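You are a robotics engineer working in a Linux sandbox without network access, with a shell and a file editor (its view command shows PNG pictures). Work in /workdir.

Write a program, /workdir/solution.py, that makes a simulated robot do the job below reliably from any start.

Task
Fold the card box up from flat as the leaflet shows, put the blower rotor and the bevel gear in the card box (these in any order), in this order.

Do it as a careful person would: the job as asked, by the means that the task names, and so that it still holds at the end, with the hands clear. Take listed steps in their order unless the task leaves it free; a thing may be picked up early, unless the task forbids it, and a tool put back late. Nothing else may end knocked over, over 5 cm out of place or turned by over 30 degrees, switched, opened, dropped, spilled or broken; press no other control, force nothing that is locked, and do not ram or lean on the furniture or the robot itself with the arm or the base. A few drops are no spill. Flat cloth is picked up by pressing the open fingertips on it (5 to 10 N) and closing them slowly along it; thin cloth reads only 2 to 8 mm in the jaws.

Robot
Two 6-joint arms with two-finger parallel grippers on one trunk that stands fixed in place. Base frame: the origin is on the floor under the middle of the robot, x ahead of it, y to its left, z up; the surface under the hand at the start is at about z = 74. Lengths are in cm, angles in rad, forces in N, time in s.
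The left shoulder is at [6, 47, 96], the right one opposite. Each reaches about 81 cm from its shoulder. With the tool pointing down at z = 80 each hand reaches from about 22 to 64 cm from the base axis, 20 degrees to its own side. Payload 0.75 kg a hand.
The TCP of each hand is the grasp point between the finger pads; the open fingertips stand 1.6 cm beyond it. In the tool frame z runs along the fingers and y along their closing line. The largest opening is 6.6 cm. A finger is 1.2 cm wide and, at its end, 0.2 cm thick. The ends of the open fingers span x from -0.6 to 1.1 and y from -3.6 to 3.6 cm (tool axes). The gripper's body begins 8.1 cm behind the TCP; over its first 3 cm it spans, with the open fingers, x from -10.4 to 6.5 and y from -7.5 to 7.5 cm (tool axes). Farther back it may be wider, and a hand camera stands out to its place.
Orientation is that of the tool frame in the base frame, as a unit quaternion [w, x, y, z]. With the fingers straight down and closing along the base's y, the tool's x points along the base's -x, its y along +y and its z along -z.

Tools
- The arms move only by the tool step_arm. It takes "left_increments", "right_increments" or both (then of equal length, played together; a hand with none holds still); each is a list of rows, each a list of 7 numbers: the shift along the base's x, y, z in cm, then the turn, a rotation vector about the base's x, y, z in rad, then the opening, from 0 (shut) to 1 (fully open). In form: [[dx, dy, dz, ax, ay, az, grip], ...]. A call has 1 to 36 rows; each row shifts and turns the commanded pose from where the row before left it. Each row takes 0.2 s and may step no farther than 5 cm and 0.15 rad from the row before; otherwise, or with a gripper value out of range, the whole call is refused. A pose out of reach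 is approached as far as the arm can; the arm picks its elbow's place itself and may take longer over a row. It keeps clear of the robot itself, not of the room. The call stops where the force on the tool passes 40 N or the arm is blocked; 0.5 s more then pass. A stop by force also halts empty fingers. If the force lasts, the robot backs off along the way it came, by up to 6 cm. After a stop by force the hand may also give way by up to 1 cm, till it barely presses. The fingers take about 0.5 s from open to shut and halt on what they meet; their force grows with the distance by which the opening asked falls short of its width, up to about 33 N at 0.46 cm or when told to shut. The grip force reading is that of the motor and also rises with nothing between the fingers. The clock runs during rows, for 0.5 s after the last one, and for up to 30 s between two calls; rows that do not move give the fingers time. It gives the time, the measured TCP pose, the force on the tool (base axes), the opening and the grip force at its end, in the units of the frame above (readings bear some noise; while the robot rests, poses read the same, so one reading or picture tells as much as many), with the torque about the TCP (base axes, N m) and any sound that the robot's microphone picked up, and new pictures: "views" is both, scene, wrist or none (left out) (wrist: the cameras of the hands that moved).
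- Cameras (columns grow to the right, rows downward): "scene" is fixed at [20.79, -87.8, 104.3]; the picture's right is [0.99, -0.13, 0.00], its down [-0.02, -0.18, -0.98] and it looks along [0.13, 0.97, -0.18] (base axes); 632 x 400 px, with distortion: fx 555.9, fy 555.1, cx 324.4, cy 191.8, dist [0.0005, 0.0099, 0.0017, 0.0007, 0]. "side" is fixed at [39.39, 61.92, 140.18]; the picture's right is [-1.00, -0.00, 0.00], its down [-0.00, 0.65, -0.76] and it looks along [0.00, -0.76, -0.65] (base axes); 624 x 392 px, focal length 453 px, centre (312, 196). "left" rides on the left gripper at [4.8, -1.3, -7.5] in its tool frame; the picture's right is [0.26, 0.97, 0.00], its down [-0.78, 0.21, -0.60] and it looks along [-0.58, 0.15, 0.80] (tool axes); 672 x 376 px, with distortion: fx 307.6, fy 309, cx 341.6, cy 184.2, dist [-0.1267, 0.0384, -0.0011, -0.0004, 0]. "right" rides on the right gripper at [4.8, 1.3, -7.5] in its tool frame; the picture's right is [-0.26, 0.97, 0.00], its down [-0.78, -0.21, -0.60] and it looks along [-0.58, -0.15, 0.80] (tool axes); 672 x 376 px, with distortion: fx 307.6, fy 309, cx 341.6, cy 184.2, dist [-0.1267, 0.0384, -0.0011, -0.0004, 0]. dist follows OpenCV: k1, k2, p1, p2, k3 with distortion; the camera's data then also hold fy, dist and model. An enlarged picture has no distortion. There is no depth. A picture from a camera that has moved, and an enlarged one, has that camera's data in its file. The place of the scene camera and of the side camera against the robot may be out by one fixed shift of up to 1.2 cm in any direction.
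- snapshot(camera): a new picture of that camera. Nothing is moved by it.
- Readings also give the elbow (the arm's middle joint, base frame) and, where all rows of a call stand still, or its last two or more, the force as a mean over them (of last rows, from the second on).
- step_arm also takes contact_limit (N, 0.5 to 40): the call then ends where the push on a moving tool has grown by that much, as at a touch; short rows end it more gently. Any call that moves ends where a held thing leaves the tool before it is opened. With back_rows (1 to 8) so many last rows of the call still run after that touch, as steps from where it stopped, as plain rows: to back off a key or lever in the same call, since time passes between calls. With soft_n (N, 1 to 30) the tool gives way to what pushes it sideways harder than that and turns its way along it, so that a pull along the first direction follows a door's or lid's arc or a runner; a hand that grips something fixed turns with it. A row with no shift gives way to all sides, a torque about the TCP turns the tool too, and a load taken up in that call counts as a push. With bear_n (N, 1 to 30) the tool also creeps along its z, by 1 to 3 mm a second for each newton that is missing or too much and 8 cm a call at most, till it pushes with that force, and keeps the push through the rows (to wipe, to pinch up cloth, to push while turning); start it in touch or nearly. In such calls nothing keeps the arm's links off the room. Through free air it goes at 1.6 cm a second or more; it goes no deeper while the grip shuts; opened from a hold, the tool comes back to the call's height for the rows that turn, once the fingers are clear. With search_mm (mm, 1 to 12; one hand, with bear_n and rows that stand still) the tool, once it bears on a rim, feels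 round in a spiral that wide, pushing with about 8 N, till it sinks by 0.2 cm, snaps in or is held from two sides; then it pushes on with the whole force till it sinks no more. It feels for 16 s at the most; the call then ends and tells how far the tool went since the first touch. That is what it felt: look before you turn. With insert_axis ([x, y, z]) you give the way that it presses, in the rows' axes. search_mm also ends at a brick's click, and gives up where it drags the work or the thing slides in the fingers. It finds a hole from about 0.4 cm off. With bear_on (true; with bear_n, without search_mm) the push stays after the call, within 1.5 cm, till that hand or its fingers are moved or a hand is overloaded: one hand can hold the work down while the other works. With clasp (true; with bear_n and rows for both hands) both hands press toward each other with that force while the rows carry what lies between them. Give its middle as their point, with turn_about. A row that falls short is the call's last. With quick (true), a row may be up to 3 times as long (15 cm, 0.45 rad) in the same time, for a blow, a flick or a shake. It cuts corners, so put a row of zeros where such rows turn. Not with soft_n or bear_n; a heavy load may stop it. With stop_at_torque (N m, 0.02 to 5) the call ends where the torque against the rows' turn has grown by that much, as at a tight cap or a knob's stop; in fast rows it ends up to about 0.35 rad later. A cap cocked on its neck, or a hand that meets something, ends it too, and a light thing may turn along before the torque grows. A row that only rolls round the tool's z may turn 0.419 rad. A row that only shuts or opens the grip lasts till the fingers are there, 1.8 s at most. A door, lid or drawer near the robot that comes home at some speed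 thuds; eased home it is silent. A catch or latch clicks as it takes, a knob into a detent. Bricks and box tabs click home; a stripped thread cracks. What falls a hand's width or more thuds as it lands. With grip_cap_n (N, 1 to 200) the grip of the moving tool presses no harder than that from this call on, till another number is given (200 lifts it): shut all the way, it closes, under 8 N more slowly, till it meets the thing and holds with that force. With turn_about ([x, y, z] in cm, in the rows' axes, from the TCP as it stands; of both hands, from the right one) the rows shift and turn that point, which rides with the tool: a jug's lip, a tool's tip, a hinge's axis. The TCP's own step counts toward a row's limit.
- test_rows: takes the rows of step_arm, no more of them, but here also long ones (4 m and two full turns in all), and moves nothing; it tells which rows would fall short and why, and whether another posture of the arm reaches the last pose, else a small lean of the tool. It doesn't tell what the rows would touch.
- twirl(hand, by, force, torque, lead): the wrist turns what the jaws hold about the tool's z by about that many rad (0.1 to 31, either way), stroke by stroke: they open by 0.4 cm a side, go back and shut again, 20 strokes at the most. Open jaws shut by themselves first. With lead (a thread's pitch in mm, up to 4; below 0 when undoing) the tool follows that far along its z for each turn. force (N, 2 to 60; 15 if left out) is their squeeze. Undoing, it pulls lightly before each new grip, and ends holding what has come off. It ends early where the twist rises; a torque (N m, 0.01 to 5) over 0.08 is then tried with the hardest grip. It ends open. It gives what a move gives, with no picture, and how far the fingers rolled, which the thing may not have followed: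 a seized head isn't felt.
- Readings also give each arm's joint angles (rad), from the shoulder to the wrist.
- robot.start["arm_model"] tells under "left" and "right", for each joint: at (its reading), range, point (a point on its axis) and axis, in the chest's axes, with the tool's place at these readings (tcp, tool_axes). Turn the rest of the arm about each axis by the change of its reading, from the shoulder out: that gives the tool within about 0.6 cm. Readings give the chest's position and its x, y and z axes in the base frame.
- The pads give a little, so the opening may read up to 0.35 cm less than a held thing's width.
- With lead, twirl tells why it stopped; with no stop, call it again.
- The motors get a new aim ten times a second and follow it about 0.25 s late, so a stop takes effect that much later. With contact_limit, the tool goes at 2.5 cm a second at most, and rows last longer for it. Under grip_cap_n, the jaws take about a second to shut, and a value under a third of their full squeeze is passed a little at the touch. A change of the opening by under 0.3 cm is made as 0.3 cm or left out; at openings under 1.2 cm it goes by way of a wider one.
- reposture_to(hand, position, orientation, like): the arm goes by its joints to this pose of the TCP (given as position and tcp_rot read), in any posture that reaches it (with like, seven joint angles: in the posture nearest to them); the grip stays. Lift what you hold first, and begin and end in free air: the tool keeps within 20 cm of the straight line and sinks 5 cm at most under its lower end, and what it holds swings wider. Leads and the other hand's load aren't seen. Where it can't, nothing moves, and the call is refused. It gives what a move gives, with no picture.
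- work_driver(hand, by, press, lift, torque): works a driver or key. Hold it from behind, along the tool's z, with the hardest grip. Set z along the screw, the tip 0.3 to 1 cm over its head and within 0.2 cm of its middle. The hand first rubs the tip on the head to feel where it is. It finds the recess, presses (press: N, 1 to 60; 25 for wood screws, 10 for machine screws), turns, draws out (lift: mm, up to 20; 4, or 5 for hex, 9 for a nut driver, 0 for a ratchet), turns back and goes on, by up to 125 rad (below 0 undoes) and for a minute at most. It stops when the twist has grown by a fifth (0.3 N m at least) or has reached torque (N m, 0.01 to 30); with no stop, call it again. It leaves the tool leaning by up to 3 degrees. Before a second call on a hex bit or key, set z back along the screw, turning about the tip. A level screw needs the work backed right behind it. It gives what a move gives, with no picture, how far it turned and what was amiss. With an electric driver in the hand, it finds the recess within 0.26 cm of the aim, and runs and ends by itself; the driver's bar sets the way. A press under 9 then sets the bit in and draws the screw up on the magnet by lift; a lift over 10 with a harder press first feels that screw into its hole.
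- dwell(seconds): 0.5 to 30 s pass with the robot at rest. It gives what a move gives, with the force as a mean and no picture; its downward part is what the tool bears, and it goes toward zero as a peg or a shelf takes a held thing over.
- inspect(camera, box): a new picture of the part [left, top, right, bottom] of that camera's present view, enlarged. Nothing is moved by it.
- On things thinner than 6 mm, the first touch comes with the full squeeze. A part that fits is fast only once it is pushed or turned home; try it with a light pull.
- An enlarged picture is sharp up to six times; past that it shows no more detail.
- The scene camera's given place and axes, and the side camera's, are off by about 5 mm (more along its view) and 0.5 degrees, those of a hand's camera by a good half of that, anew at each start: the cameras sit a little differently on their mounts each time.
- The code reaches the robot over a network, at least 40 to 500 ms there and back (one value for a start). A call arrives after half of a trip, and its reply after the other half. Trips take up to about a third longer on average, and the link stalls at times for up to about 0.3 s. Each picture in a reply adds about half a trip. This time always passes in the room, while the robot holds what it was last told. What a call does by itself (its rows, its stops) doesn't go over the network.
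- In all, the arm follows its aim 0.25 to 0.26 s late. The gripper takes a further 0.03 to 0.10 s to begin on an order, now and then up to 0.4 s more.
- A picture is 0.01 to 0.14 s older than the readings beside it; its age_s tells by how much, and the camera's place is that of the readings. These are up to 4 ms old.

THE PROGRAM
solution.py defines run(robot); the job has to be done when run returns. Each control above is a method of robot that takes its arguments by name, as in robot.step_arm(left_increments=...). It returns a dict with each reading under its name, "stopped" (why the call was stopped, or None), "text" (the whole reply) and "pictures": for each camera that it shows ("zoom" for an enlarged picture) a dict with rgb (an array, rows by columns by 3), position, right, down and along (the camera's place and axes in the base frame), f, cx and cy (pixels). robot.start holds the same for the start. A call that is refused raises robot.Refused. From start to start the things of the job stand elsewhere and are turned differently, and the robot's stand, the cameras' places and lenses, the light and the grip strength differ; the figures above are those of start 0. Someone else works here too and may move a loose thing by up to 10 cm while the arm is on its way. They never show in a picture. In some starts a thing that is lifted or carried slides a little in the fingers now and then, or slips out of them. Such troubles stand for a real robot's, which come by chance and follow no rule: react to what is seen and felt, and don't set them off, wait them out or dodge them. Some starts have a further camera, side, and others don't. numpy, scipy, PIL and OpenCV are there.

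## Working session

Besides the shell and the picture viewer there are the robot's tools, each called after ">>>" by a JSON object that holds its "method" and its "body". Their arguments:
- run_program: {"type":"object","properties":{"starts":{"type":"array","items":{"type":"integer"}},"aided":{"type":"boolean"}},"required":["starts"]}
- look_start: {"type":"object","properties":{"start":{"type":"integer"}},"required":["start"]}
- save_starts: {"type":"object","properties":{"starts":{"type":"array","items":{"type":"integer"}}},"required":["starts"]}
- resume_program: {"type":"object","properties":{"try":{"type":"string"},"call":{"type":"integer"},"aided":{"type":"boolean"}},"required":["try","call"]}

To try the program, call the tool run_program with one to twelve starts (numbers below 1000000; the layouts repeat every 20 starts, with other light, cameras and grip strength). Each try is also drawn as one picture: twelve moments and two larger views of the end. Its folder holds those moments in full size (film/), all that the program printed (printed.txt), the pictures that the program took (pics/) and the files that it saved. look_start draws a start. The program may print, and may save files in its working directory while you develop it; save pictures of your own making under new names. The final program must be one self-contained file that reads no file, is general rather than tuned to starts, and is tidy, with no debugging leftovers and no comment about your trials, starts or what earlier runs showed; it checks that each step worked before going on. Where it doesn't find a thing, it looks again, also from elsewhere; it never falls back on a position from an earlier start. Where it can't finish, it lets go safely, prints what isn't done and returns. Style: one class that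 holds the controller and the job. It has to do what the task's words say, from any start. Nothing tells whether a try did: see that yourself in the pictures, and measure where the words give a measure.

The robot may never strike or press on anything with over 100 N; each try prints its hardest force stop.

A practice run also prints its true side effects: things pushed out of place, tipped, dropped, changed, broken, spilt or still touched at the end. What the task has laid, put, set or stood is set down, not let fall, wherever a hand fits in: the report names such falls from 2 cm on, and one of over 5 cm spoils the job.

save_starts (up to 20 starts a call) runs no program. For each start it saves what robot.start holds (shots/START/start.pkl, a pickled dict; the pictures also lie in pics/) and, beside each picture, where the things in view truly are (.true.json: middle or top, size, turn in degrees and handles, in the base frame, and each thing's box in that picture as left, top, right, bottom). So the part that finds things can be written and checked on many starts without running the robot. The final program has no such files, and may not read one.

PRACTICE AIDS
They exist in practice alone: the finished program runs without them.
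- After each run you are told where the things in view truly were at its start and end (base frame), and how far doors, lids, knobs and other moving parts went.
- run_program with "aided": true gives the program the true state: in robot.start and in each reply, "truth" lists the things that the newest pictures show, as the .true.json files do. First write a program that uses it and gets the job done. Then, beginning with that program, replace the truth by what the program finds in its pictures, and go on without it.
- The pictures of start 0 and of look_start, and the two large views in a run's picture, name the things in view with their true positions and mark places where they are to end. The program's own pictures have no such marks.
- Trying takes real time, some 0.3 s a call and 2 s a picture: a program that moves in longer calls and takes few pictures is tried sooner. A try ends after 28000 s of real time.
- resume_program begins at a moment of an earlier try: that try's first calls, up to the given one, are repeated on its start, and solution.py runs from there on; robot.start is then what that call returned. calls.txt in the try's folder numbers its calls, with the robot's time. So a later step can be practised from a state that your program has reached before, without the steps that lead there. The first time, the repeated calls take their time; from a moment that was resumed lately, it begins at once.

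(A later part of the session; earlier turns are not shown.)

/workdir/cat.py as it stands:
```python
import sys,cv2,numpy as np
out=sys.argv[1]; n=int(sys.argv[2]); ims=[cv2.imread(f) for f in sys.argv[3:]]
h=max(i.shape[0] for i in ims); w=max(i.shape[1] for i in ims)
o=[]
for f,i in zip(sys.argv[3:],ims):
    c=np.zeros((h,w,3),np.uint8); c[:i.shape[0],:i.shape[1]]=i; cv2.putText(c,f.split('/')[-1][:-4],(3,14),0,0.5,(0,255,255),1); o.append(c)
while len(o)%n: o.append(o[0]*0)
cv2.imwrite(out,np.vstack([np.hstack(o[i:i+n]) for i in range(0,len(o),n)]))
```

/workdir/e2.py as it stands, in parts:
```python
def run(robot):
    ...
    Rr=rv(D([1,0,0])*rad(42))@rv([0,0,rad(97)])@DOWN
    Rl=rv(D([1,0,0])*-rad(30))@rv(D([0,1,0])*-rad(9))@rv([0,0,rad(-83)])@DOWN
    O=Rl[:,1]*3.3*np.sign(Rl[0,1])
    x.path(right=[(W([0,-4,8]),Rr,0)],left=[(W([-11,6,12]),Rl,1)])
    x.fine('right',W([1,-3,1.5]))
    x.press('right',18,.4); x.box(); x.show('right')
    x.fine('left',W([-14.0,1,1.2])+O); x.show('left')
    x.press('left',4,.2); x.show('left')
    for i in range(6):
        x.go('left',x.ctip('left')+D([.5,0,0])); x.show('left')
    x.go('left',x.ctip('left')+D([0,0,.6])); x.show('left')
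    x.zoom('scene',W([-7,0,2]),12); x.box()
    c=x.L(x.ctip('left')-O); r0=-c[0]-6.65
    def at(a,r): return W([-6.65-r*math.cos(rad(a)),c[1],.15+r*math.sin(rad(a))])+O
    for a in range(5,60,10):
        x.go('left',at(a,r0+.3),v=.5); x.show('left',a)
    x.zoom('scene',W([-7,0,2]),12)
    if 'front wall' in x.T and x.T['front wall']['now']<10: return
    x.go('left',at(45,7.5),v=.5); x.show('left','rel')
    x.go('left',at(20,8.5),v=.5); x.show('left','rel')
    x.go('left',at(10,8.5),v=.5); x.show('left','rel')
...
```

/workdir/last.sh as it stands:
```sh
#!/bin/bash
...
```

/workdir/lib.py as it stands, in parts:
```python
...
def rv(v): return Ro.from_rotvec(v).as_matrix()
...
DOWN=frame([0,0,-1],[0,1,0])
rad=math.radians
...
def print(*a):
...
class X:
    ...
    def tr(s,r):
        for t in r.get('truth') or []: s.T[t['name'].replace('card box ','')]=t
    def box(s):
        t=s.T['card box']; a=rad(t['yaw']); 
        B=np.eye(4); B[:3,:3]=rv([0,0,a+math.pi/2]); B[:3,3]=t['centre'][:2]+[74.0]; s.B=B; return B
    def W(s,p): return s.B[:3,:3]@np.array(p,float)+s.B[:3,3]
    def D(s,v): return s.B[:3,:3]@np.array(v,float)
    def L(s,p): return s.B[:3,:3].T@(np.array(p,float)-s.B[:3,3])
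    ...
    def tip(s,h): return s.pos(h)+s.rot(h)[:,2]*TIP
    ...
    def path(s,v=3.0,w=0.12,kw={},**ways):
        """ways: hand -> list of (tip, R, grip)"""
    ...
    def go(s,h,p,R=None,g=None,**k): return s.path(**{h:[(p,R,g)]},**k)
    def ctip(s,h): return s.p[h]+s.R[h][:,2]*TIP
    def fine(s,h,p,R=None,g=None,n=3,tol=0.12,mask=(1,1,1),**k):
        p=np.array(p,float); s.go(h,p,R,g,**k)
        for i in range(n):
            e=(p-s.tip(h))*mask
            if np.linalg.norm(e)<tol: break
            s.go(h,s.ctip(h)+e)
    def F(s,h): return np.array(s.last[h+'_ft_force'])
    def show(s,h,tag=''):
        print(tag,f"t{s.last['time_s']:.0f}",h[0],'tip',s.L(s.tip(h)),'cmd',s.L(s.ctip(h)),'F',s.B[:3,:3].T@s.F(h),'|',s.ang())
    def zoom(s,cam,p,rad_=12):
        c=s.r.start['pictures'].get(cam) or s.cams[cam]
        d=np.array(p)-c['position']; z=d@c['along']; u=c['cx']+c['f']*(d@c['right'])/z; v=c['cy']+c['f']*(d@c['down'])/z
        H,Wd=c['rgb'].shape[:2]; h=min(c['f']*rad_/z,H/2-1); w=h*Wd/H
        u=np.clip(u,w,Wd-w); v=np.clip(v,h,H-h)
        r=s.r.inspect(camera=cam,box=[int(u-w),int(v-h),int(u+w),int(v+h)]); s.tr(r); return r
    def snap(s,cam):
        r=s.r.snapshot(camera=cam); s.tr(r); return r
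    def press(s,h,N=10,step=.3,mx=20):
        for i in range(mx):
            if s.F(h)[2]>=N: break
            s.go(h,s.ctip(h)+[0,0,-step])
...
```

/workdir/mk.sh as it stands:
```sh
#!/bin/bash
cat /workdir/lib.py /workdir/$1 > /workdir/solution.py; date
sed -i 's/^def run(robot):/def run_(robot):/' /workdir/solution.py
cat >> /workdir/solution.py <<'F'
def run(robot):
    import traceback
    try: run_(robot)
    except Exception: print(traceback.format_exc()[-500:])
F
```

>>> {"method": "run_program", "body": {"starts": [17], "aided": true}}

```text
start 17: the program ran to its end; ended at 33 s after 37 calls; force stops 0; side effects: om box is still touched; picture: runs/015_start17/film.png
truly, at the start (base frame, cm): card box middle [42.1, -2.4, 74.1], turned -83.0 degrees; blower rotor middle [34.5, -32.3, 75.7], turned 45.0 degrees; card box inside top [42.5, -2.3, 74.3], turned -83.0 degrees; bevel gear middle [28.9, -26.6, 75.6], turned 45.0 degrees; order tray middle [31.7, -29.4, 74.6], turned 45.0 degrees; card box front wall middle [32.3, -3.6, 74.1], turned to 0.0 degrees (shut 90.0, open 0.0); card box left front ear middle [30.7, 9.7, 74.1], turned to 0.0 degrees (shut 90.0, open 0.0); folded teal t-shirt middle [57.2, -45.0, 79.2], turned -90.0 degrees; card box left outer wall middle [40.2, 11.5, 74.1], turned to 0.0 degrees (shut 90.0, open 0.0); card box right inner wall middle [44.8, -23.1, 74.1], turned to 0.0 degrees (shut 90.0, open 0.0); card box left wall top middle [39.8, 15.0, 74.1], turned to 0.0 degrees (shut 90.0, open 0.0); folded teal t-shirt middle [58.3, -45.1, 77.1], turned -89.0 degrees; card box right wall top middle [44.4, -19.7, 74.1], turned to 0.0 degrees (shut 90.0, open 0.0); folded teal t-shirt middle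 [57.4, -44.8, 75.0], turned -91.0 degrees; card box back wall middle [51.8, -1.1, 74.1], turned to 0.0 degrees (shut 90.0, open 0.0); card box left inner wall middle [39.3, 18.4, 74.1], turned to 0.0 degrees (shut 90.0, open 0.0)
truly, at the end (base frame, cm): card box middle [42.8, -1.6, 74.1], turned -83.0 degrees; blower rotor middle [34.5, -32.3, 75.7], turned 45.0 degrees; card box inside top [43.2, -1.5, 74.3], turned -83.0 degrees; bevel gear middle [28.9, -26.6, 75.6], turned 45.0 degrees; card box front wall middle [33.0, -2.7, 74.2], turned to 1.3 degrees (shut 90.0, open 0.0); card box right outer wall middle [44.4, -15.5, 74.2], turned to 0.0 degrees (shut 90.0, open 0.0); card box back wall middle [52.5, -0.4, 74.2], turned to 0.0 degrees (shut 90.0, open 0.0); card box right back ear middle [54.0, -13.8, 74.2], turned to 0.0 degrees (shut 90.0, open 0.0); card box left front ear middle [31.6, 10.7, 74.2], turned to 0.0 degrees (shut 90.0, open 0.0); card box right wall top middle [44.8, -18.9, 74.2], turned to -0.0 degrees (shut 90.0, open 0.0); card box right front ear middle [34.8, -16.1, 74.2], turned to 0.0 degrees (shut 90.0, open 0.0); card box left outer wall middle [41.1, 12.4, 74.1], turned to 0.0 degrees (shut 90.0, open 0.0); card box right inner wall middle [45.2, -22.3, 74.2], turned to -0.0 degrees (shut 90.0, open 0.0); card box left wall top middle [40.7, 15.8, 74.2], turned to 0.0 degrees (shut 90.0, open 0.0); card box left back ear middle [50.8, 13.0, 74.2], turned to 0.0 degrees (shut 90.0, open 0.0); card box left inner wall middle [40.3, 19.2, 74.2], turned to 0.0 degrees (shut 90.0, open 0.0)
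truly, parts that move: card box front wall turns from 90 (shut) to 0 (open) degrees: 0 at the start, 0 to 1.3 on the way, 1.3 at the end; card box left front ear turns from 90 (shut) to 0 (open) degrees: 0 at the start, 0 to 0 on the way, 0 at the end; card box left outer wall turns from 90 (shut) to 0 (open) degrees: 0 at the start, 0 to 0 on the way, 0 at the end; card box right inner wall turns from 90 (shut) to 0 (open) degrees: 0 at the start, 0 to 0 on the way, -0 at the end; card box left wall top turns from 90 (shut) to 0 (open) degrees: 0 at the start, 0 to 0 on the way, 0 at the end; card box right wall top turns from 90 (shut) to 0 (open) degrees: 0 at the start, 0 to 0 on the way, -0 at the end; card box back wall turns from 90 (shut) to 0 (open) degrees: 0 at the start, 0 to 0 on the way, 0 at the end; card box left inner wall turns from 90 (shut) to 0 (open) degrees: 0 at the start, 0 to 0 on the way, 0 at the end
```

```bash
/workdir/last.sh 2
```

```text
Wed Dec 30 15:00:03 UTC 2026
runs/015_start17
 t12 r tip [ 0.95 -3.01  0.57] cmd [ 0.56 -3.05 -1.01] F [-7.03 -5.58 18.9 ] |  box[42.6, -1.7, 74.1] -83 t0
 t16 l tip [-10.74   1.02   1.57] cmd [-10.68   0.5    1.44] F [ 1.86 -3.75  0.1 ] |  box[42.6, -1.7, 74.1] -83 t0
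 t22 l tip [-10.77   1.07   0.76] cmd [-10.68   0.5    0.04] F [-0.84  3.83  5.8 ] |  box[42.6, -1.6, 74.1] -83 t0
 t22 l tip [-10.78   1.02   0.76] cmd [-10.18   0.5    0.04] F [-4.34  7.28  8.1 ] |  box[42.6, -1.6, 74.1] -83 t0
 t23 l tip [-10.83   1.     0.75] cmd [-9.68  0.5   0.04] F [-6.13  9.12  9.6 ] |  box[42.6, -1.6, 74.1] -83 t0
 t24 l tip [-10.81   0.91   0.76] cmd [-9.18  0.5   0.04] F [-8.45 14.03 14.8 ] |  box[42.6, -1.6, 74.1] -83 t0
 t25 l tip [-10.69   0.75   0.76] cmd [-8.68  0.5   0.04] F [-10.32  12.75  12.2 ] |  box[42.6, -1.6, 74.1] -83 t0
 t26 l tip [-10.5    0.57   0.76] cmd [-8.18  0.5   0.04] F [-7.59  9.6  10.2 ] |  box[42.6, -1.6, 74.1] -83 t0
 t26 l tip [-10.21   0.43   0.76] cmd [-7.68  0.5   0.04] F [-8.39  8.79  9.6 ] |  box[42.6, -1.6, 74.1] -83 t0
 t27 l tip [-9.81  0.57  0.76] cmd [-7.68  0.5   0.64] F [-4.53  3.28  3.3 ] |  box[42.6, -1.6, 74.1] -83 t0
5 t28 l tip [-9.58  0.59  0.73] cmd [-7.97  0.4   1.  ] F [-3.87  0.48 -0.1 ] |  box[42.6, -1.6, 74.1] -83 t0
15 t29 l tip [-9.22  0.99  0.76] cmd [-7.83  0.4   1.79] F [ 0.06 -3.63 -3.8 ] |  box[42.8, -1.6, 74.1] -83 t0
25 t30 l tip [-8.21  1.45  1.5 ] cmd [-7.56  0.4   2.54] F [ 1.5  -0.89 -4.  ] | F1 box[42.8, -1.6, 74.1] -83 t0
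35 t31 l tip [-8.05  1.48  1.96] cmd [-7.16  0.4   3.24] F [ 0.21  1.69 -2.9 ] | F1 box[42.8, -1.6, 74.1] -83 t0
45 t32 l tip [-7.56  1.5   2.57] cmd [-6.64  0.4   3.85] F [-0.65  1.29 -3.  ] | F1 box[42.8, -1.6, 74.1] -83 t0
55 t33 l tip [-6.9   1.43  3.06] cmd [-6.03  0.4   4.37] F [-0.63  0.58 -2.4 ] | F1 box[42.8, -1.6, 74.1] -83 t0
```

```bash
cd /workdir; python3 - <<'E'
s=open('/workdir/e2.py').read()
a=s.index("    for i in range(6):"); b=s.index("    x.zoom('scene',W([-7,0,2]),12)\n    if 'front")
s=s[:a]+'''    x.go('left',x.ctip('left')+D([2.5,0,0])); x.show('left')
    for i in range(26):
        a=x.T['front wall']['now']; n=D([math.cos(rad(a)),0,-math.sin(rad(a))]); t=D([math.sin(rad(a)),0,math.cos(rad(a))])
        f=-x.F(h)@n
        x.go('left',x.ctip('left')+n*np.clip((9-f)*.15,-.4,.6)+t*(.25 if a<5 else .6)); x.show('left')
        if a>50: break
    x.box(); c=x.L(x.tip('left')-O)
    def at(a,r): return W([-6.65-r*math.cos(rad(a)),c[1],.15+r*math.sin(rad(a))])+O
'''+s[b:]
open('/workdir/e2.py','w').write(s)
E
./mk.sh e2.py
```

```text
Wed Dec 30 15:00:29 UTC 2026
```

>>> {"method": "run_program", "body": {"starts": [17], "aided": true}}

```text
start 17: the program ran to its end; ended at 44 s after 50 calls; force stops 0; side effects: om box is still touched; picture: runs/016_start17/film.png
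truly, at the start (base frame, cm): card box middle [42.1, -2.4, 74.1], turned -83.0 degrees; blower rotor middle [34.5, -32.3, 75.7], turned 45.0 degrees; card box inside top [42.5, -2.3, 74.3], turned -83.0 degrees; bevel gear middle [28.9, -26.6, 75.6], turned 45.0 degrees; order tray middle [31.7, -29.4, 74.6], turned 45.0 degrees; card box front wall middle [32.3, -3.6, 74.1], turned to 0.0 degrees (shut 90.0, open 0.0); card box left front ear middle [30.7, 9.7, 74.1], turned to 0.0 degrees (shut 90.0, open 0.0); folded teal t-shirt middle [57.2, -45.0, 79.2], turned -90.0 degrees; card box left outer wall middle [40.2, 11.5, 74.1], turned to 0.0 degrees (shut 90.0, open 0.0); card box right inner wall middle [44.8, -23.1, 74.1], turned to 0.0 degrees (shut 90.0, open 0.0); card box left wall top middle [39.8, 15.0, 74.1], turned to 0.0 degrees (shut 90.0, open 0.0); folded teal t-shirt middle [58.3, -45.1, 77.1], turned -89.0 degrees; card box right wall top middle [44.4, -19.7, 74.1], turned to 0.0 degrees (shut 90.0, open 0.0); folded teal t-shirt middle [57.4, -44.8, 75.0], turned -91.0 degrees; card box back wall middle [51.8, -1.1, 74.1], turned to 0.0 degrees (shut 90.0, open 0.0); card box left inner wall middle [39.3, 18.4, 74.1], turned to 0.0 degrees (shut 90.0, open 0.0)
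truly, at the end (base frame, cm): card box middle [44.0, -1.6, 74.1], turned -86.0 degrees; blower rotor middle [34.5, -32.3, 75.7], turned 45.0 degrees; card box inside top [44.4, -1.6, 74.3], turned -86.0 degrees; bevel gear middle [28.9, -26.6, 75.6], turned 45.0 degrees; card box right outer wall middle [45.0, -15.6, 74.2], turned to 0.0 degrees (shut 90.0, open 0.0); card box back wall middle [53.8, -0.9, 74.2], turned to 0.0 degrees (shut 90.0, open 0.0); card box right back ear middle [54.6, -14.4, 74.2], turned to 0.0 degrees (shut 90.0, open 0.0); card box front wall middle [34.2, -2.3, 74.2], turned to 0.0 degrees (shut 90.0, open 0.0); card box right wall top middle [45.3, -19.1, 74.2], turned to -0.0 degrees (shut 90.0, open 0.0); card box right front ear middle [35.3, -15.8, 74.2], turned to 0.0 degrees (shut 90.0, open 0.0); card box left outer wall middle [43.0, 12.3, 74.2], turned to 0.0 degrees (shut 90.0, open 0.0); card box right inner wall middle [45.5, -22.5, 74.2], turned to -0.0 degrees (shut 90.0, open 0.0); card box left back ear middle [52.7, 12.5, 74.2], turned to 0.0 degrees (shut 90.0, open 0.0); card box left front ear middle [33.4, 11.1, 74.2], turned to 0.0 degrees (shut 90.0, open 0.0); card box left wall top middle [42.7, 15.8, 74.2], turned to 0.0 degrees (shut 90.0, open 0.0); card box left inner wall middle [42.5, 19.2, 74.2], turned to 0.0 degrees (shut 90.0, open 0.0)
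truly, parts that move: card box front wall turns from 90 (shut) to 0 (open) degrees: 0 at the start, 0 to 8.1 on the way, 0 at the end; card box left front ear turns from 90 (shut) to 0 (open) degrees: 0 at the start, 0 to 0 on the way, 0 at the end; card box left outer wall turns from 90 (shut) to 0 (open) degrees: 0 at the start, 0 to 0 on the way, 0 at the end; card box right inner wall turns from 90 (shut) to 0 (open) degrees: 0 at the start, 0 to 0 on the way, -0 at the end; card box left wall top turns from 90 (shut) to 0 (open) degrees: 0 at the start, 0 to 0 on the way, 0 at the end; card box right wall top turns from 90 (shut) to 0 (open) degrees: 0 at the start, 0 to 0 on the way, -0 at the end; card box back wall turns from 90 (shut) to 0 (open) degrees: 0 at the start, 0 to 0 on the way, 0 at the end; card box left inner wall turns from 90 (shut) to 0 (open) degrees: 0 at the start, 0 to 0 on the way, 0 at the end
```

```bash
/workdir/last.sh 2 | sed 's/ box\[.*\]//'
```

```text
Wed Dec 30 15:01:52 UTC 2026
runs/016_start17
 t12 r tip [ 1.02 -3.05  0.57] cmd [ 0.66 -3.06 -1.01] F [-6.75 -5.72 18.9 ] |  -83 t0
 t16 l tip [-10.73   1.11   1.58] cmd [-10.71   0.37   1.41] F [-0.94  0.52  0.8 ] |  -83 t0
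 t22 l tip [-10.78   1.     0.75] cmd [-10.71   0.37   0.01] F [-0.65  6.23  7.8 ] |  -83 t0
 t22 l tip [-10.64   0.57   0.78] cmd [-8.21  0.37  0.01] F [-10.24  12.64  13.8 ] |  -83 t0
 t23 l tip [-10.51   0.56   0.75] cmd [-8.39  0.37  0.26] F [-7.89  7.92  8.7 ] |  -83 t0
 t24 l tip [-9.81  0.7   0.76] cmd [-8.22  0.37  0.51] F [-5.41  6.81  5.2 ] |  -83 t0
 t25 l tip [-9.18  0.91  0.77] cmd [-7.69  0.37  0.76] F [-6.71  5.26  1.5 ] |  -83 t0
 t26 l tip [-9.17  0.9   0.86] cmd [-7.34  0.37  1.01] F [-6.6   7.76  1.4 ] | F1 -83 t0
 t26 l tip [-9.06  0.96  0.85] cmd [-6.98  0.37  1.25] F [-5.89  4.55  0.9 ] | F1 -83 t0
 t27 l tip [-8.93  0.95  0.97] cmd [-6.51  0.37  1.49] F [-8.35  7.47  0.7 ] | F2 -83 t0
 t28 l tip [-8.93  0.96  1.06] cmd [-6.41  0.37  1.74] F [-8.15  7.45 -1.  ] | F3 -83 t0
 t29 l tip [-8.89  0.96  1.09] cmd [-6.26  0.37  1.98] F [-7.26  6.53 -2.1 ] | F3 -83 t0
 t30 l tip [-8.85  0.97  1.14] cmd [-5.97  0.37  2.22] F [-7.12  6.01 -2.1 ] | F4 -84 t0
 t30 l tip [-8.57  1.06  1.21] cmd [-5.64  0.37  2.45] F [-7.38  5.54 -2.3 ] | F4 -84 t0
 t31 l tip [-8.38  0.99  1.4 ] cmd [-5.35  0.37  2.67] F [-8.23  6.85 -2.4 ] | F6 -84 t0
 t32 l tip [-8.29  0.99  1.47] cmd [-5.13  0.37  3.25] F [-6.5   4.53 -4.2 ] | F7 -84 t0
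 t33 l tip [-7.95  1.12  1.62] cmd [-4.6   0.37  3.8 ] F [-6.98  3.07 -4.6 ] | F8 -85 t0
 t34 l tip [-5.4   1.36  2.83] cmd [-4.11  0.37  4.33] F [ 0.14  0.29 -1.2 ] |  -86 t0
 t34 l tip [-4.45  1.21  3.48] cmd [-3.51  0.37  4.58] F [-2.06  1.26 -2.2 ] |  -86 t0
 t35 l tip [-3.72  1.29  3.83] cmd [-2.91  0.37  4.83] F [-1.99  2.66 -1.9 ] |  -86 t0
 t36 l tip [-3.09  1.21  4.26] cmd [-2.31  0.37  5.08] F [-2.57  2.83 -1.  ] |  -86 t0
 t37 l tip [-2.43  1.2   4.69] cmd [-1.71  0.37  5.33] F [-3.32  3.33 -0.8 ] |  -86 t0
 t38 l tip [-1.76  1.13  5.23] cmd [-1.11  0.37  5.58] F [-2.54  4.74 -0.7 ] |  -86 t0
 t38 l tip [-1.1   0.99  5.77] cmd [-0.51  0.37  5.83] F [-4.49  5.29  1.7 ] |  -86 t0
 t39 l tip [-0.55  0.96  6.18] cmd [0.09 0.37 6.08] F [-5.4  6.1  1.5] |  -86 t0
 t40 l tip [0.03 0.88 6.39] cmd [0.63 0.37 6.33] F [-5.19  6.98  1.4 ] |  -86 t0
 t41 l tip [0.57 0.9  6.71] cmd [1.2  0.37 6.58] F [-4.83  6.64  2.1 ] |  -86 t0
 t42 l tip [1.16 0.9  6.85] cmd [1.8  0.37 6.83] F [-5.83  7.47  0.4 ] |  -86 t0
 t42 l tip [1.68 0.88 7.06] cmd [2.27 0.37 7.08] F [-5.17  6.28  1.7 ] |  -86 t0
 t43 l tip [2.18 0.86 7.32] cmd [2.85 0.37 7.33] F [-4.95  6.45  2.6 ] |  -86 t0
```

```bash
cd /workdir && ls && cat lib.py && cat mk.sh last.sh && cat e2.py
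```

```text
cat.py
e1.py
e2.py
e3.py
kin.py
last.sh
lib.py
mk.sh
mont.py
pics
runs
shots
solution.py
start0
v
import json, time, math
import numpy as np, cv2
from scipy.spatial.transform import Rotation as Ro
np.set_printoptions(precision=2,suppress=True,linewidth=200)
TIP=1.6
def Rq(q): return Ro.from_quat([q[1],q[2],q[3],q[0]]).as_matrix()
def rv(v): return Ro.from_rotvec(v).as_matrix()
def lg(R): return Ro.from_matrix(R).as_rotvec()
def unit(v): v=np.array(v,float); return v/np.linalg.norm(v)
def frame(z,y):
    z=unit(z); y=np.array(y,float); y=unit(y-z*(y@z)); return np.c_[np.cross(y,z),y,z]
DOWN=frame([0,0,-1],[0,1,0])
rad=math.radians
_log=open('log.txt','w')
def print(*a):
    _log.write(' '.join(str(b) for b in a)+'\n'); _log.flush()
class Short(Exception): pass
class X:
    def __init__(s,robot):
        s.r=robot; s.last=robot.start
        s.p={h:np.array(robot.start[h+'_position'],float) for h in('left','right')}
        s.R={h:Rq(robot.start[h+'_tcp_rot']) for h in('left','right')}
        s.g={h:min(1,robot.start[h+'_opening']/6.6) for h in('left','right')}
        s.T={}; s.tr(robot.start)
    def tr(s,r):
        for t in r.get('truth') or []: s.T[t['name'].replace('card box ','')]=t
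    def box(s):
        t=s.T['card box']; a=rad(t['yaw']); 
        B=np.eye(4); B[:3,:3]=rv([0,0,a+math.pi/2]); B[:3,3]=t['centre'][:2]+[74.0]; s.B=B; return B
    def W(s,p): return s.B[:3,:3]@np.array(p,float)+s.B[:3,3]
    def D(s,v): return s.B[:3,:3]@np.array(v,float)
    def L(s,p): return s.B[:3,:3].T@(np.array(p,float)-s.B[:3,3])
    def pos(s,h): return np.array(s.last[h+'_position'])
    def rot(s,h): return Rq(s.last[h+'_tcp_rot'])
    def tip(s,h): return s.pos(h)+s.rot(h)[:,2]*TIP
    def ang(s):
        n={'front wall':'F','back wall':'B','left front ear':'lf','left back ear':'lb','right front ear':'rf','right back ear':'rb','left outer wall':'Lo','left wall top':'Lt','left inner wall':'Li','right outer wall':'Ro','right wall top':'Rt','right inner wall':'Ri'}
        b=s.T['card box']
        return ' '.join(f"{v}{s.T[k]['now']:.0f}" for k,v in n.items() if k in s.T and abs(s.T[k]['now'])>=.5)+f" box{b['centre']} {b['yaw']:.0f} t{b['tilt']}"
    def path(s,v=3.0,w=0.12,kw={},**ways):
        """ways: hand -> list of (tip, R, grip)"""
        n=max(len(x) for x in ways.values()); rows={h:[] for h in ways}
        for i in range(n):
            tg={}
            for h,x in ways.items():
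                p,R,g=x[min(i,len(x)-1)]
                R=s.R[h] if R is None else R; g=s.g[h] if g is None else g
                t0=s.p[h]+s.R[h][:,2]*TIP
                tg[h]=(t0,np.array(p,float),s.R[h],lg(R@s.R[h].T),s.g[h],g)
            m=max(max(math.ceil(np.linalg.norm(t[1]-t[0])/v),math.ceil(np.linalg.norm(t[3])/w),1) for t in tg.values())
            for k in range(1,m+1):
                for h,(a,b,R0,d,g0,g) in tg.items():
                    R=rv(d*k/m)@R0; p=a+(b-a)*k/m-R[:,2]*TIP
                    rows[h].append([*map(float,p-s.p[h]),*map(float,d/m),float(g)]); s.p[h]=p; s.R[h]=R; s.g[h]=g
        N=len(next(iter(rows.values())))
        for i in range(0,N,36):
            r=s.r.step_arm(**{h+'_increments':x[i:i+36] for h,x in rows.items()},**kw); s.last=r; s.tr(r)
            odd=[l for l in r['text'].split('\n') if not l.startswith(('time_s','left_','right_','chest','left joints','right joints'))]
            if odd: print('  #',odd)
            if 'out of reach' in r['text']: raise Short()
            if r['stopped']:
                pass
                for h in rows: s.p[h]=s.pos(h); s.R[h]=s.rot(h)
                break
        return r
    def go(s,h,p,R=None,g=None,**k): return s.path(**{h:[(p,R,g)]},**k)
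    def ctip(s,h): return s.p[h]+s.R[h][:,2]*TIP
    def fine(s,h,p,R=None,g=None,n=3,tol=0.12,mask=(1,1,1),**k):
        p=np.array(p,float); s.go(h,p,R,g,**k)
        for i in range(n):
            e=(p-s.tip(h))*mask
            if np.linalg.norm(e)<tol: break
            s.go(h,s.ctip(h)+e)
    def F(s,h): return np.array(s.last[h+'_ft_force'])
    def show(s,h,tag=''):
        print(tag,f"t{s.last['time_s']:.0f}",h[0],'tip',s.L(s.tip(h)),'cmd',s.L(s.ctip(h)),'F',s.B[:3,:3].T@s.F(h),'|',s.ang())
    def zoom(s,cam,p,rad_=12):
        c=s.r.start['pictures'].get(cam) or s.cams[cam]
        d=np.array(p)-c['position']; z=d@c['along']; u=c['cx']+c['f']*(d@c['right'])/z; v=c['cy']+c['f']*(d@c['down'])/z
        H,Wd=c['rgb'].shape[:2]; h=min(c['f']*rad_/z,H/2-1); w=h*Wd/H
        u=np.clip(u,w,Wd-w); v=np.clip(v,h,H-h)
        r=s.r.inspect(camera=cam,box=[int(u-w),int(v-h),int(u+w),int(v+h)]); s.tr(r); return r
    def snap(s,cam):
        r=s.r.snapshot(camera=cam); s.tr(r); return r
    def press(s,h,N=10,step=.3,mx=20):
        for i in range(mx):
            if s.F(h)[2]>=N: break
            s.go(h,s.ctip(h)+[0,0,-step])
    def test(s,h,p,R,g=0):
        d=np.array(p)-R[:,2]*TIP-s.p[h]
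        return s.r.test_rows(**{h+'_increments':[[*map(float,d),*map(float,lg(R@s.R[h].T)),g]]})['text']
#!/bin/bash
cat /workdir/lib.py /workdir/$1 > /workdir/solution.py; date
sed -i 's/^def run(robot):/def run_(robot):/' /workdir/solution.py
cat >> /workdir/solution.py <<'F'
def run(robot):
    import traceback
    try: run_(robot)
    except Exception: print(traceback.format_exc()[-500:])
F
#!/bin/bash
cd /workdir; date; d=$(ls -d runs/* | tail -1); echo $d; rm -f v/a.png; python3 cat.py v/a.png ${1:-2} $(ls $d/pics/*.png | grep -v 000_) 2>/dev/null; cat $d/log.txt | cut -c1-250
def run(robot):
    x=X(robot); x.box(); W,D=x.W,x.D; h='left'
    Rr=rv(D([1,0,0])*rad(42))@rv([0,0,rad(97)])@DOWN
    Rl=rv(D([1,0,0])*-rad(30))@rv(D([0,1,0])*-rad(9))@rv([0,0,rad(-83)])@DOWN
    O=Rl[:,1]*3.3*np.sign(Rl[0,1])
    x.path(right=[(W([0,-4,8]),Rr,0)],left=[(W([-11,6,12]),Rl,1)])
    x.fine('right',W([1,-3,1.5]))
    x.press('right',18,.4); x.box(); x.show('right')
    x.fine('left',W([-14.0,1,1.2])+O); x.show('left')
    x.press('left',4,.2); x.show('left')
    x.go('left',x.ctip('left')+D([2.5,0,0])); x.show('left')
    for i in range(26):
        a=x.T['front wall']['now']; n=D([math.cos(rad(a)),0,-math.sin(rad(a))]); t=D([math.sin(rad(a)),0,math.cos(rad(a))])
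        f=-x.F(h)@n
        x.go('left',x.ctip('left')+n*np.clip((9-f)*.15,-.4,.6)+t*(.25 if a<5 else .6)); x.show('left')
        if a>50: break
    x.box(); c=x.L(x.tip('left')-O)
    def at(a,r): return W([-6.65-r*math.cos(rad(a)),c[1],.15+r*math.sin(rad(a))])+O
    x.zoom('scene',W([-7,0,2]),12)
    if 'front wall' in x.T and x.T['front wall']['now']<10: return
    x.go('left',at(45,7.5),v=.5); x.show('left','rel')
    x.go('left',at(20,8.5),v=.5); x.show('left','rel')
    x.go('left',at(10,8.5),v=.5); x.show('left','rel')
    x.zoom('scene',W([-7,0,2]),12)
    x.go('left',at(5,5),v=.5); x.show('left','under')
    for top in (60,90,110):
        x.path(left=[(at(a,5),None,None) for a in range(20,top+1,10)],v=1); x.show('left',top)
        x.path(left=[(at(a,5),None,None) for a in range(top,9,-10)],v=1); x.show('left','rel')
    r=robot.dwell(seconds=10); x.tr(r); x.show('left','30s')
    x.zoom('scene',W([-7,5,2]),12)
```

View /workdir/start0/pics/000_scene.png

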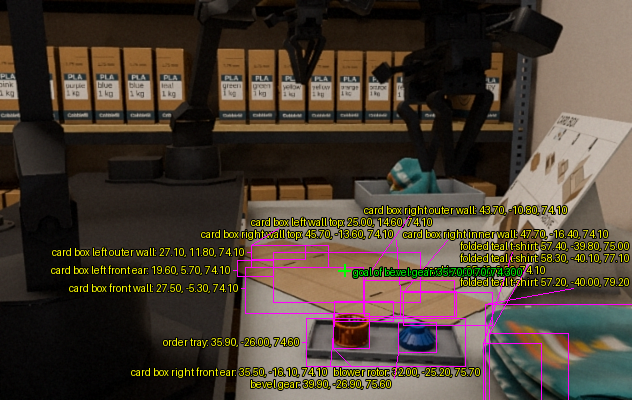

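```bash
cd /workdir && ls v | head -50 && ls shots/10/pics && cat shots/10/pics/000_side.true.json | head -c 5000
```

```text
a.png
d1.png
s1.png
s2.png
000_left.json
000_left.png
000_left.true.json
000_right.json
000_right.png
000_right.true.json
000_scene.json
000_scene.png
000_scene.true.json
000_side.json
000_side.png
000_side.true.json
{"time_s": 0.0, "things": [{"name": "card box", "centre": [35.0, 14.2, 74.1], "size": [21.6, 13.3, 0.3], "yaw": -90.0, "tilt": 0, "foot_top_z": [74.0, 74.3], "box": [304, 215, 424, 277]}, {"name": "blower rotor", "centre": [31.6, -16.5, 75.7], "size": [4.4, 4.4, 2.6], "yaw": -112.0, "tilt": 0, "foot_top_z": [74.4, 77.0], "box": [191, 223, 216, 249]}, {"name": "card box inside", "top": [35.4, 14.2, 74.3], "size": [17.2, 10.6], "yaw": -90.0}, {"name": "bevel gear", "centre": [39.0, -19.6, 75.6], "size": [4.1, 4.1, 2.4], "yaw": -112.0, "tilt": 0, "foot_top_z": [74.4, 76.8], "box": [171, 260, 197, 283]}, {"name": "card box left back ear", "centre": [44.8, 27.6, 74.1], "handles": [[44.4, 30.1, 74.1]], "moves": "turns", "axis": [1.0, 0.0, 0.0], "pivot": [44.9, 24.7, 74.1], "now": 0.0, "shut_open": [90.0, 0.0], "box": [423, 268, 462, 297]}, {"name": "card box left outer wall", "centre": [35.1, 28.2, 74.1], "moves": "turns", "axis": [1.0, 0.0, 0.0], "pivot": [35.1, 25.0, 74.1], "now": 0.0, "shut_open": [90.0, 0.0], "box": [408, 213, 458, 269]}, {"name": "card box left wall top", "centre": [35.1, 31.7, 74.1], "moves": "turns", "axis": [1.0, 0.0, 0.0], "pivot": [35.1, 31.3, 74.1], "now": 0.0, "shut_open": [90.0, 0.0], "box": [438, 214, 460, 265]}, {"name": "card box back wall", "centre": [44.9, 14.2, 74.1], "moves": "turns", "axis": [0.0, -1.0, 0.0], "pivot": [41.7, 14.2, 74.1], "now": 0.0, "shut_open": [90.0, 0.0], "box": [311, 268, 432, 307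]}, {"name": "card box left inner wall", "centre": [35.1, 35.1, 74.1], "handles": [[35.1, 37.4, 74.1]], "moves": "turns", "axis": [1.0, 0.0, 0.0], "pivot": [35.1, 32.0, 74.1], "now": 0.0, "shut_open": [90.0, 0.0], "box": [442, 213, 491, 265]}, {"name": "card box right inner wall", "centre": [35.0, -6.7, 74.1], "handles": [[35.0, -9.1, 74.1]], "moves": "turns", "axis": [-1.0, 0.0, 0.0], "pivot": [35.0, -3.6, 74.1], "now": 0.0, "shut_open": [90.0, 0.0], "box": [237, 225, 271, 279]}, {"name": "order tray", "centre": [35.3, -18.0, 74.6], "size": [9.0, 18.0, 1.2], "yaw": -112.0, "tilt": 0, "foot_top_z": [74.0, 75.2], "box": [149, 215, 236, 302]}, {"name": "card box right wall top", "centre": [35.0, -3.3, 74.1], "moves": "turns", "axis": [-1.0, 0.0, 0.0], "pivot": [35.0, -2.9, 74.1], "now": 0.0, "shut_open": [90.0, 0.0], "box": [270, 225, 275, 278]}, {"name": "card box right outer wall", "centre": [35.0, 0.2, 74.1], "moves": "turns", "axis": [-1.0, 0.0, 0.0], "pivot": [35.0, 3.4, 74.1], "now": 0.0, "shut_open": [90.0, 0.0], "box": [272, 221, 309, 280]}, {"name": "card box left front ear", "centre": [25.4, 27.7, 74.1], "handles": [[25.8, 30.1, 74.1]], "moves": "turns", "axis": [1.0, 0.0, 0.0], "pivot": [25.2, 24.7, 74.1], "now": 0.0, "shut_open": [90.0, 0.0], "box": [400, 194, 435, 215]}, {"name": "card box right front ear", "centre": [25.3, 0.7, 74.1], "handles": [[25.7, -1.7, 74.1]], "moves": "turns", "axis": [-1.0, 0.0, 0.0], "pivot": [25.2, 3.7, 74.1], "now": 0.0, "shut_open": [90.0, 0.0], "box": [274, 200, 305, 223]}, {"name": "card box right back ear", "centre": [44.7, 0.7, 74.1], "handles": [[44.3, -1.8, 74.1]], "moves": "turns", "axis": [-1.0, 0.0, 0.0], "pivot": [44.9, 3.7, 74.1], "now": 0.0, "shut_open": [90.0, 0.0], "box": [277, 278, 314, 306]}]}
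```

```bash
cd /workdir && python3 cat.py v/a.png 2 shots/10/pics/000_side.png shots/10/pics/000_scene.png shots/10/pics/000_left.png shots/10/pics/000_right.png; cat cat.py; cat kin.py; cat e1.py
```

```text
import sys,cv2,numpy as np
out=sys.argv[1]; n=int(sys.argv[2]); ims=[cv2.imread(f) for f in sys.argv[3:]]
h=max(i.shape[0] for i in ims); w=max(i.shape[1] for i in ims)
o=[]
for f,i in zip(sys.argv[3:],ims):
    c=np.zeros((h,w,3),np.uint8); c[:i.shape[0],:i.shape[1]]=i; cv2.putText(c,f.split('/')[-1][:-4],(3,14),0,0.5,(0,255,255),1); o.append(c)
while len(o)%n: o.append(o[0]*0)
cv2.imwrite(out,np.vstack([np.hstack(o[i:i+n]) for i in range(0,len(o),n)]))
import numpy as np, math, pickle
from scipy.spatial.transform import Rotation as Ro
from scipy.optimize import least_squares
M=pickle.load(open('/workdir/shots/0/start.pkl','rb'))['arm_model']
def fk(h,q):
    m=M[h]; R=np.eye(3); t=np.zeros(3); pts=[]; ax=[]
    for j,i in enumerate([0,1,3,4,5,6]):
        p=np.array(m['point'][i]); a=np.array(m['axis'][i]); a=a/np.linalg.norm(a)
        pts.append(R@p+t+[0,0,96]); ax.append(R@a)
        r=Ro.from_rotvec(a*(q[j]-m['at'][i])).as_matrix()
        t=t+R@(p-r@p); R=R@r
    return R@np.array(m['tcp'])+t+[0,0,96], R@np.array(m['tool_axes']).T, pts, ax
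if __name__=='__main__':
    np.set_printoptions(precision=3,suppress=True)
    for h in M:
        p,R,pts,ax=fk(h,np.zeros(6)); print(h,p,R,np.array(pts),np.array(ax),sep='\n')
    import cv2
    ims=[]
    for i,c in((11,'scene'),(3,'scene'),(10,'side'),(7,'side')):
        s=pickle.load(open(f'shots/{i}/start.pkl','rb'))['pictures'][c]; im=np.clip(s['rgb'][:,:,::-1]*1.8,0,255).astype(np.uint8).copy()
        def pr(P):
            d=np.array(P)-s['position']; z=d@s['along']; return int(s['cx']+s['f']*(d@s['right'])/z),int(s['cy']+s['f']*(d@s['down'])/z)
        for z,col in((83.3,(0,255,0)),(80,(0,0,255))):
            for y in range(-60,61,4): cv2.circle(im,pr([15,y,z]),1,col,-1)
        ims.append(cv2.resize(im,(632,400)))
    cv2.imwrite('v/a.png',np.vstack([np.hstack(ims[:2]),np.hstack(ims[2:])]))
def run(robot):
    x=X(robot); x.box(); W,D=x.W,x.D
    Rr=rv(unit([0.8,-0.6,0])*rad(25))@rv([0,0,rad(55)])@DOWN
    x.path(right=[(W([0,-2,8]),Rr,0)],left=[(W([0,27,8]),rv(D([1,0,0])*-rad(35))@rv([0,0,rad(-8)])@DOWN,0)])
    x.fine('right',W([0,-4,1.5]))
    x.press('right',15); x.show('right')
    x.fine('left',W([0,25.5,1.2])); x.show('left')
    x.press('left',5,.2); x.show('left')
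    x.go('left',x.ctip('left')+[0,0,.3]); x.show('left')
    for i in range(8):
        x.go('left',x.ctip('left')+D([0,-.3,0])); x.show('left')
    x.zoom('scene',W([0,20,2]),8); x.snap('left')
    for i in range(12):
        x.go('left',x.ctip('left')+D([0,-.05,0.3])); x.show('left')
    x.zoom('scene',W([0,20,2]),8); x.snap('left')
    x.show('left')
    x.go('left',x.ctip('left')+D([0,-2,0])); x.show('left')
    x.zoom('scene',W([0,20,2]),8); x.snap('left')
    x.show('left')
```

View /workdir/v/a.png

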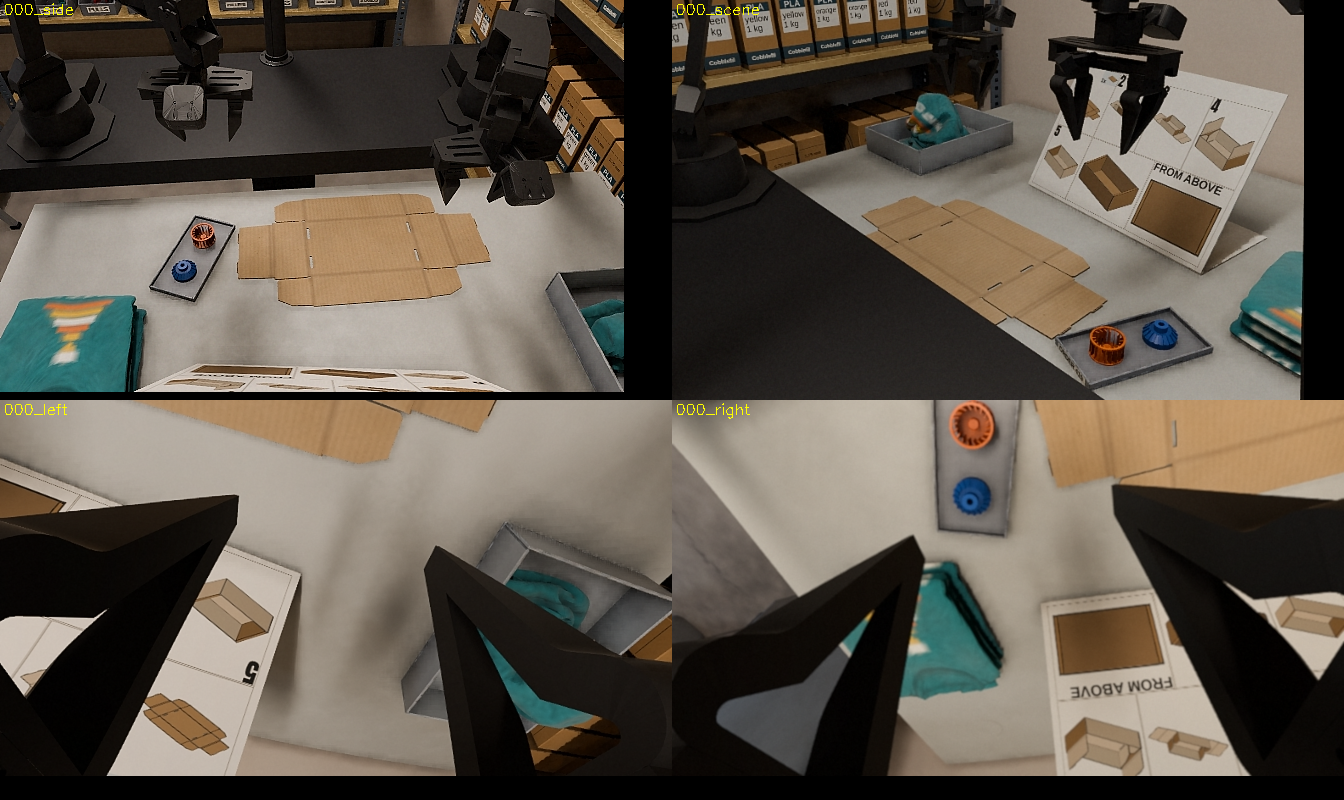

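```bash
cd /workdir && cat > e4.py <<'F'
def run(robot):
    x=X(robot); x.box(); W,D=x.W,x.D; h='left'
    Rr=rv(D([1,0,0])*rad(25))@rv([0,0,rad(-8)])@DOWN
    Rl=rv(D([1,0,0])*-rad(22))@rv([0,0,rad(-8)])@DOWN
    O=-Rl[:,1]*3.3
    x.path(right=[(W([-9.8,-4,8]),Rr,0)],left=[(W([-9.8,18.5,8])+O,Rl,1)])
    x.fine('right',W([-9.8,-4,1.5]))
    x.press('right',16,.4); x.box(); x.show('right')
    x.fine('left',W([-9.6,18,1.2])+O); x.show('left')
    x.press('left',4,.2); x.show('left')
    z0=x.L(x.tip('left')-O)[2]; print('z0',z0)
    x.snap('left'); x.snap('side')
    for i in range(6):
        x.go('left',x.ctip('left')+D([0,-.5,0])); x.show('left')
    x.zoom('side',W([-9.8,15,1]),8)
    x.box()
    c=x.L(x.ctip('left')-O); r0=c[1]-10.5
    def at(a,r): return W([c[0],10.5+r*math.cos(rad(a)),z0+r*math.sin(rad(a))])+O
    for a in range(0,50,6):
        x.go('left',at(a,r0)); x.show('left',a)
    x.zoom('side',W([-9.8,15,1]),8)
    x.go('left',at(45,8.5),v=1); x.show('left','rel')
    x.go('left',at(5,8.5),v=1); x.show('left','rel')
    if x.T['left front ear']['now']<8: return
    x.go('left',at(2,5),v=1); x.show('left','under')
    for top in (60,90,120,150):
        x.path(left=[(at(a,4.6),None,None) for a in range(20,top+1,10)],v=1); x.show('left',top)
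        x.path(left=[(at(a,4.6),None,None) for a in range(top,9,-10)],v=1); x.show('left','rel')
    r=robot.dwell(seconds=10); x.tr(r); x.show('left','10s')
    x.zoom('side',W([-9.8,15,1]),8)
F
./mk.sh e4.py
```

```text
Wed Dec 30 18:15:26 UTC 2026
```

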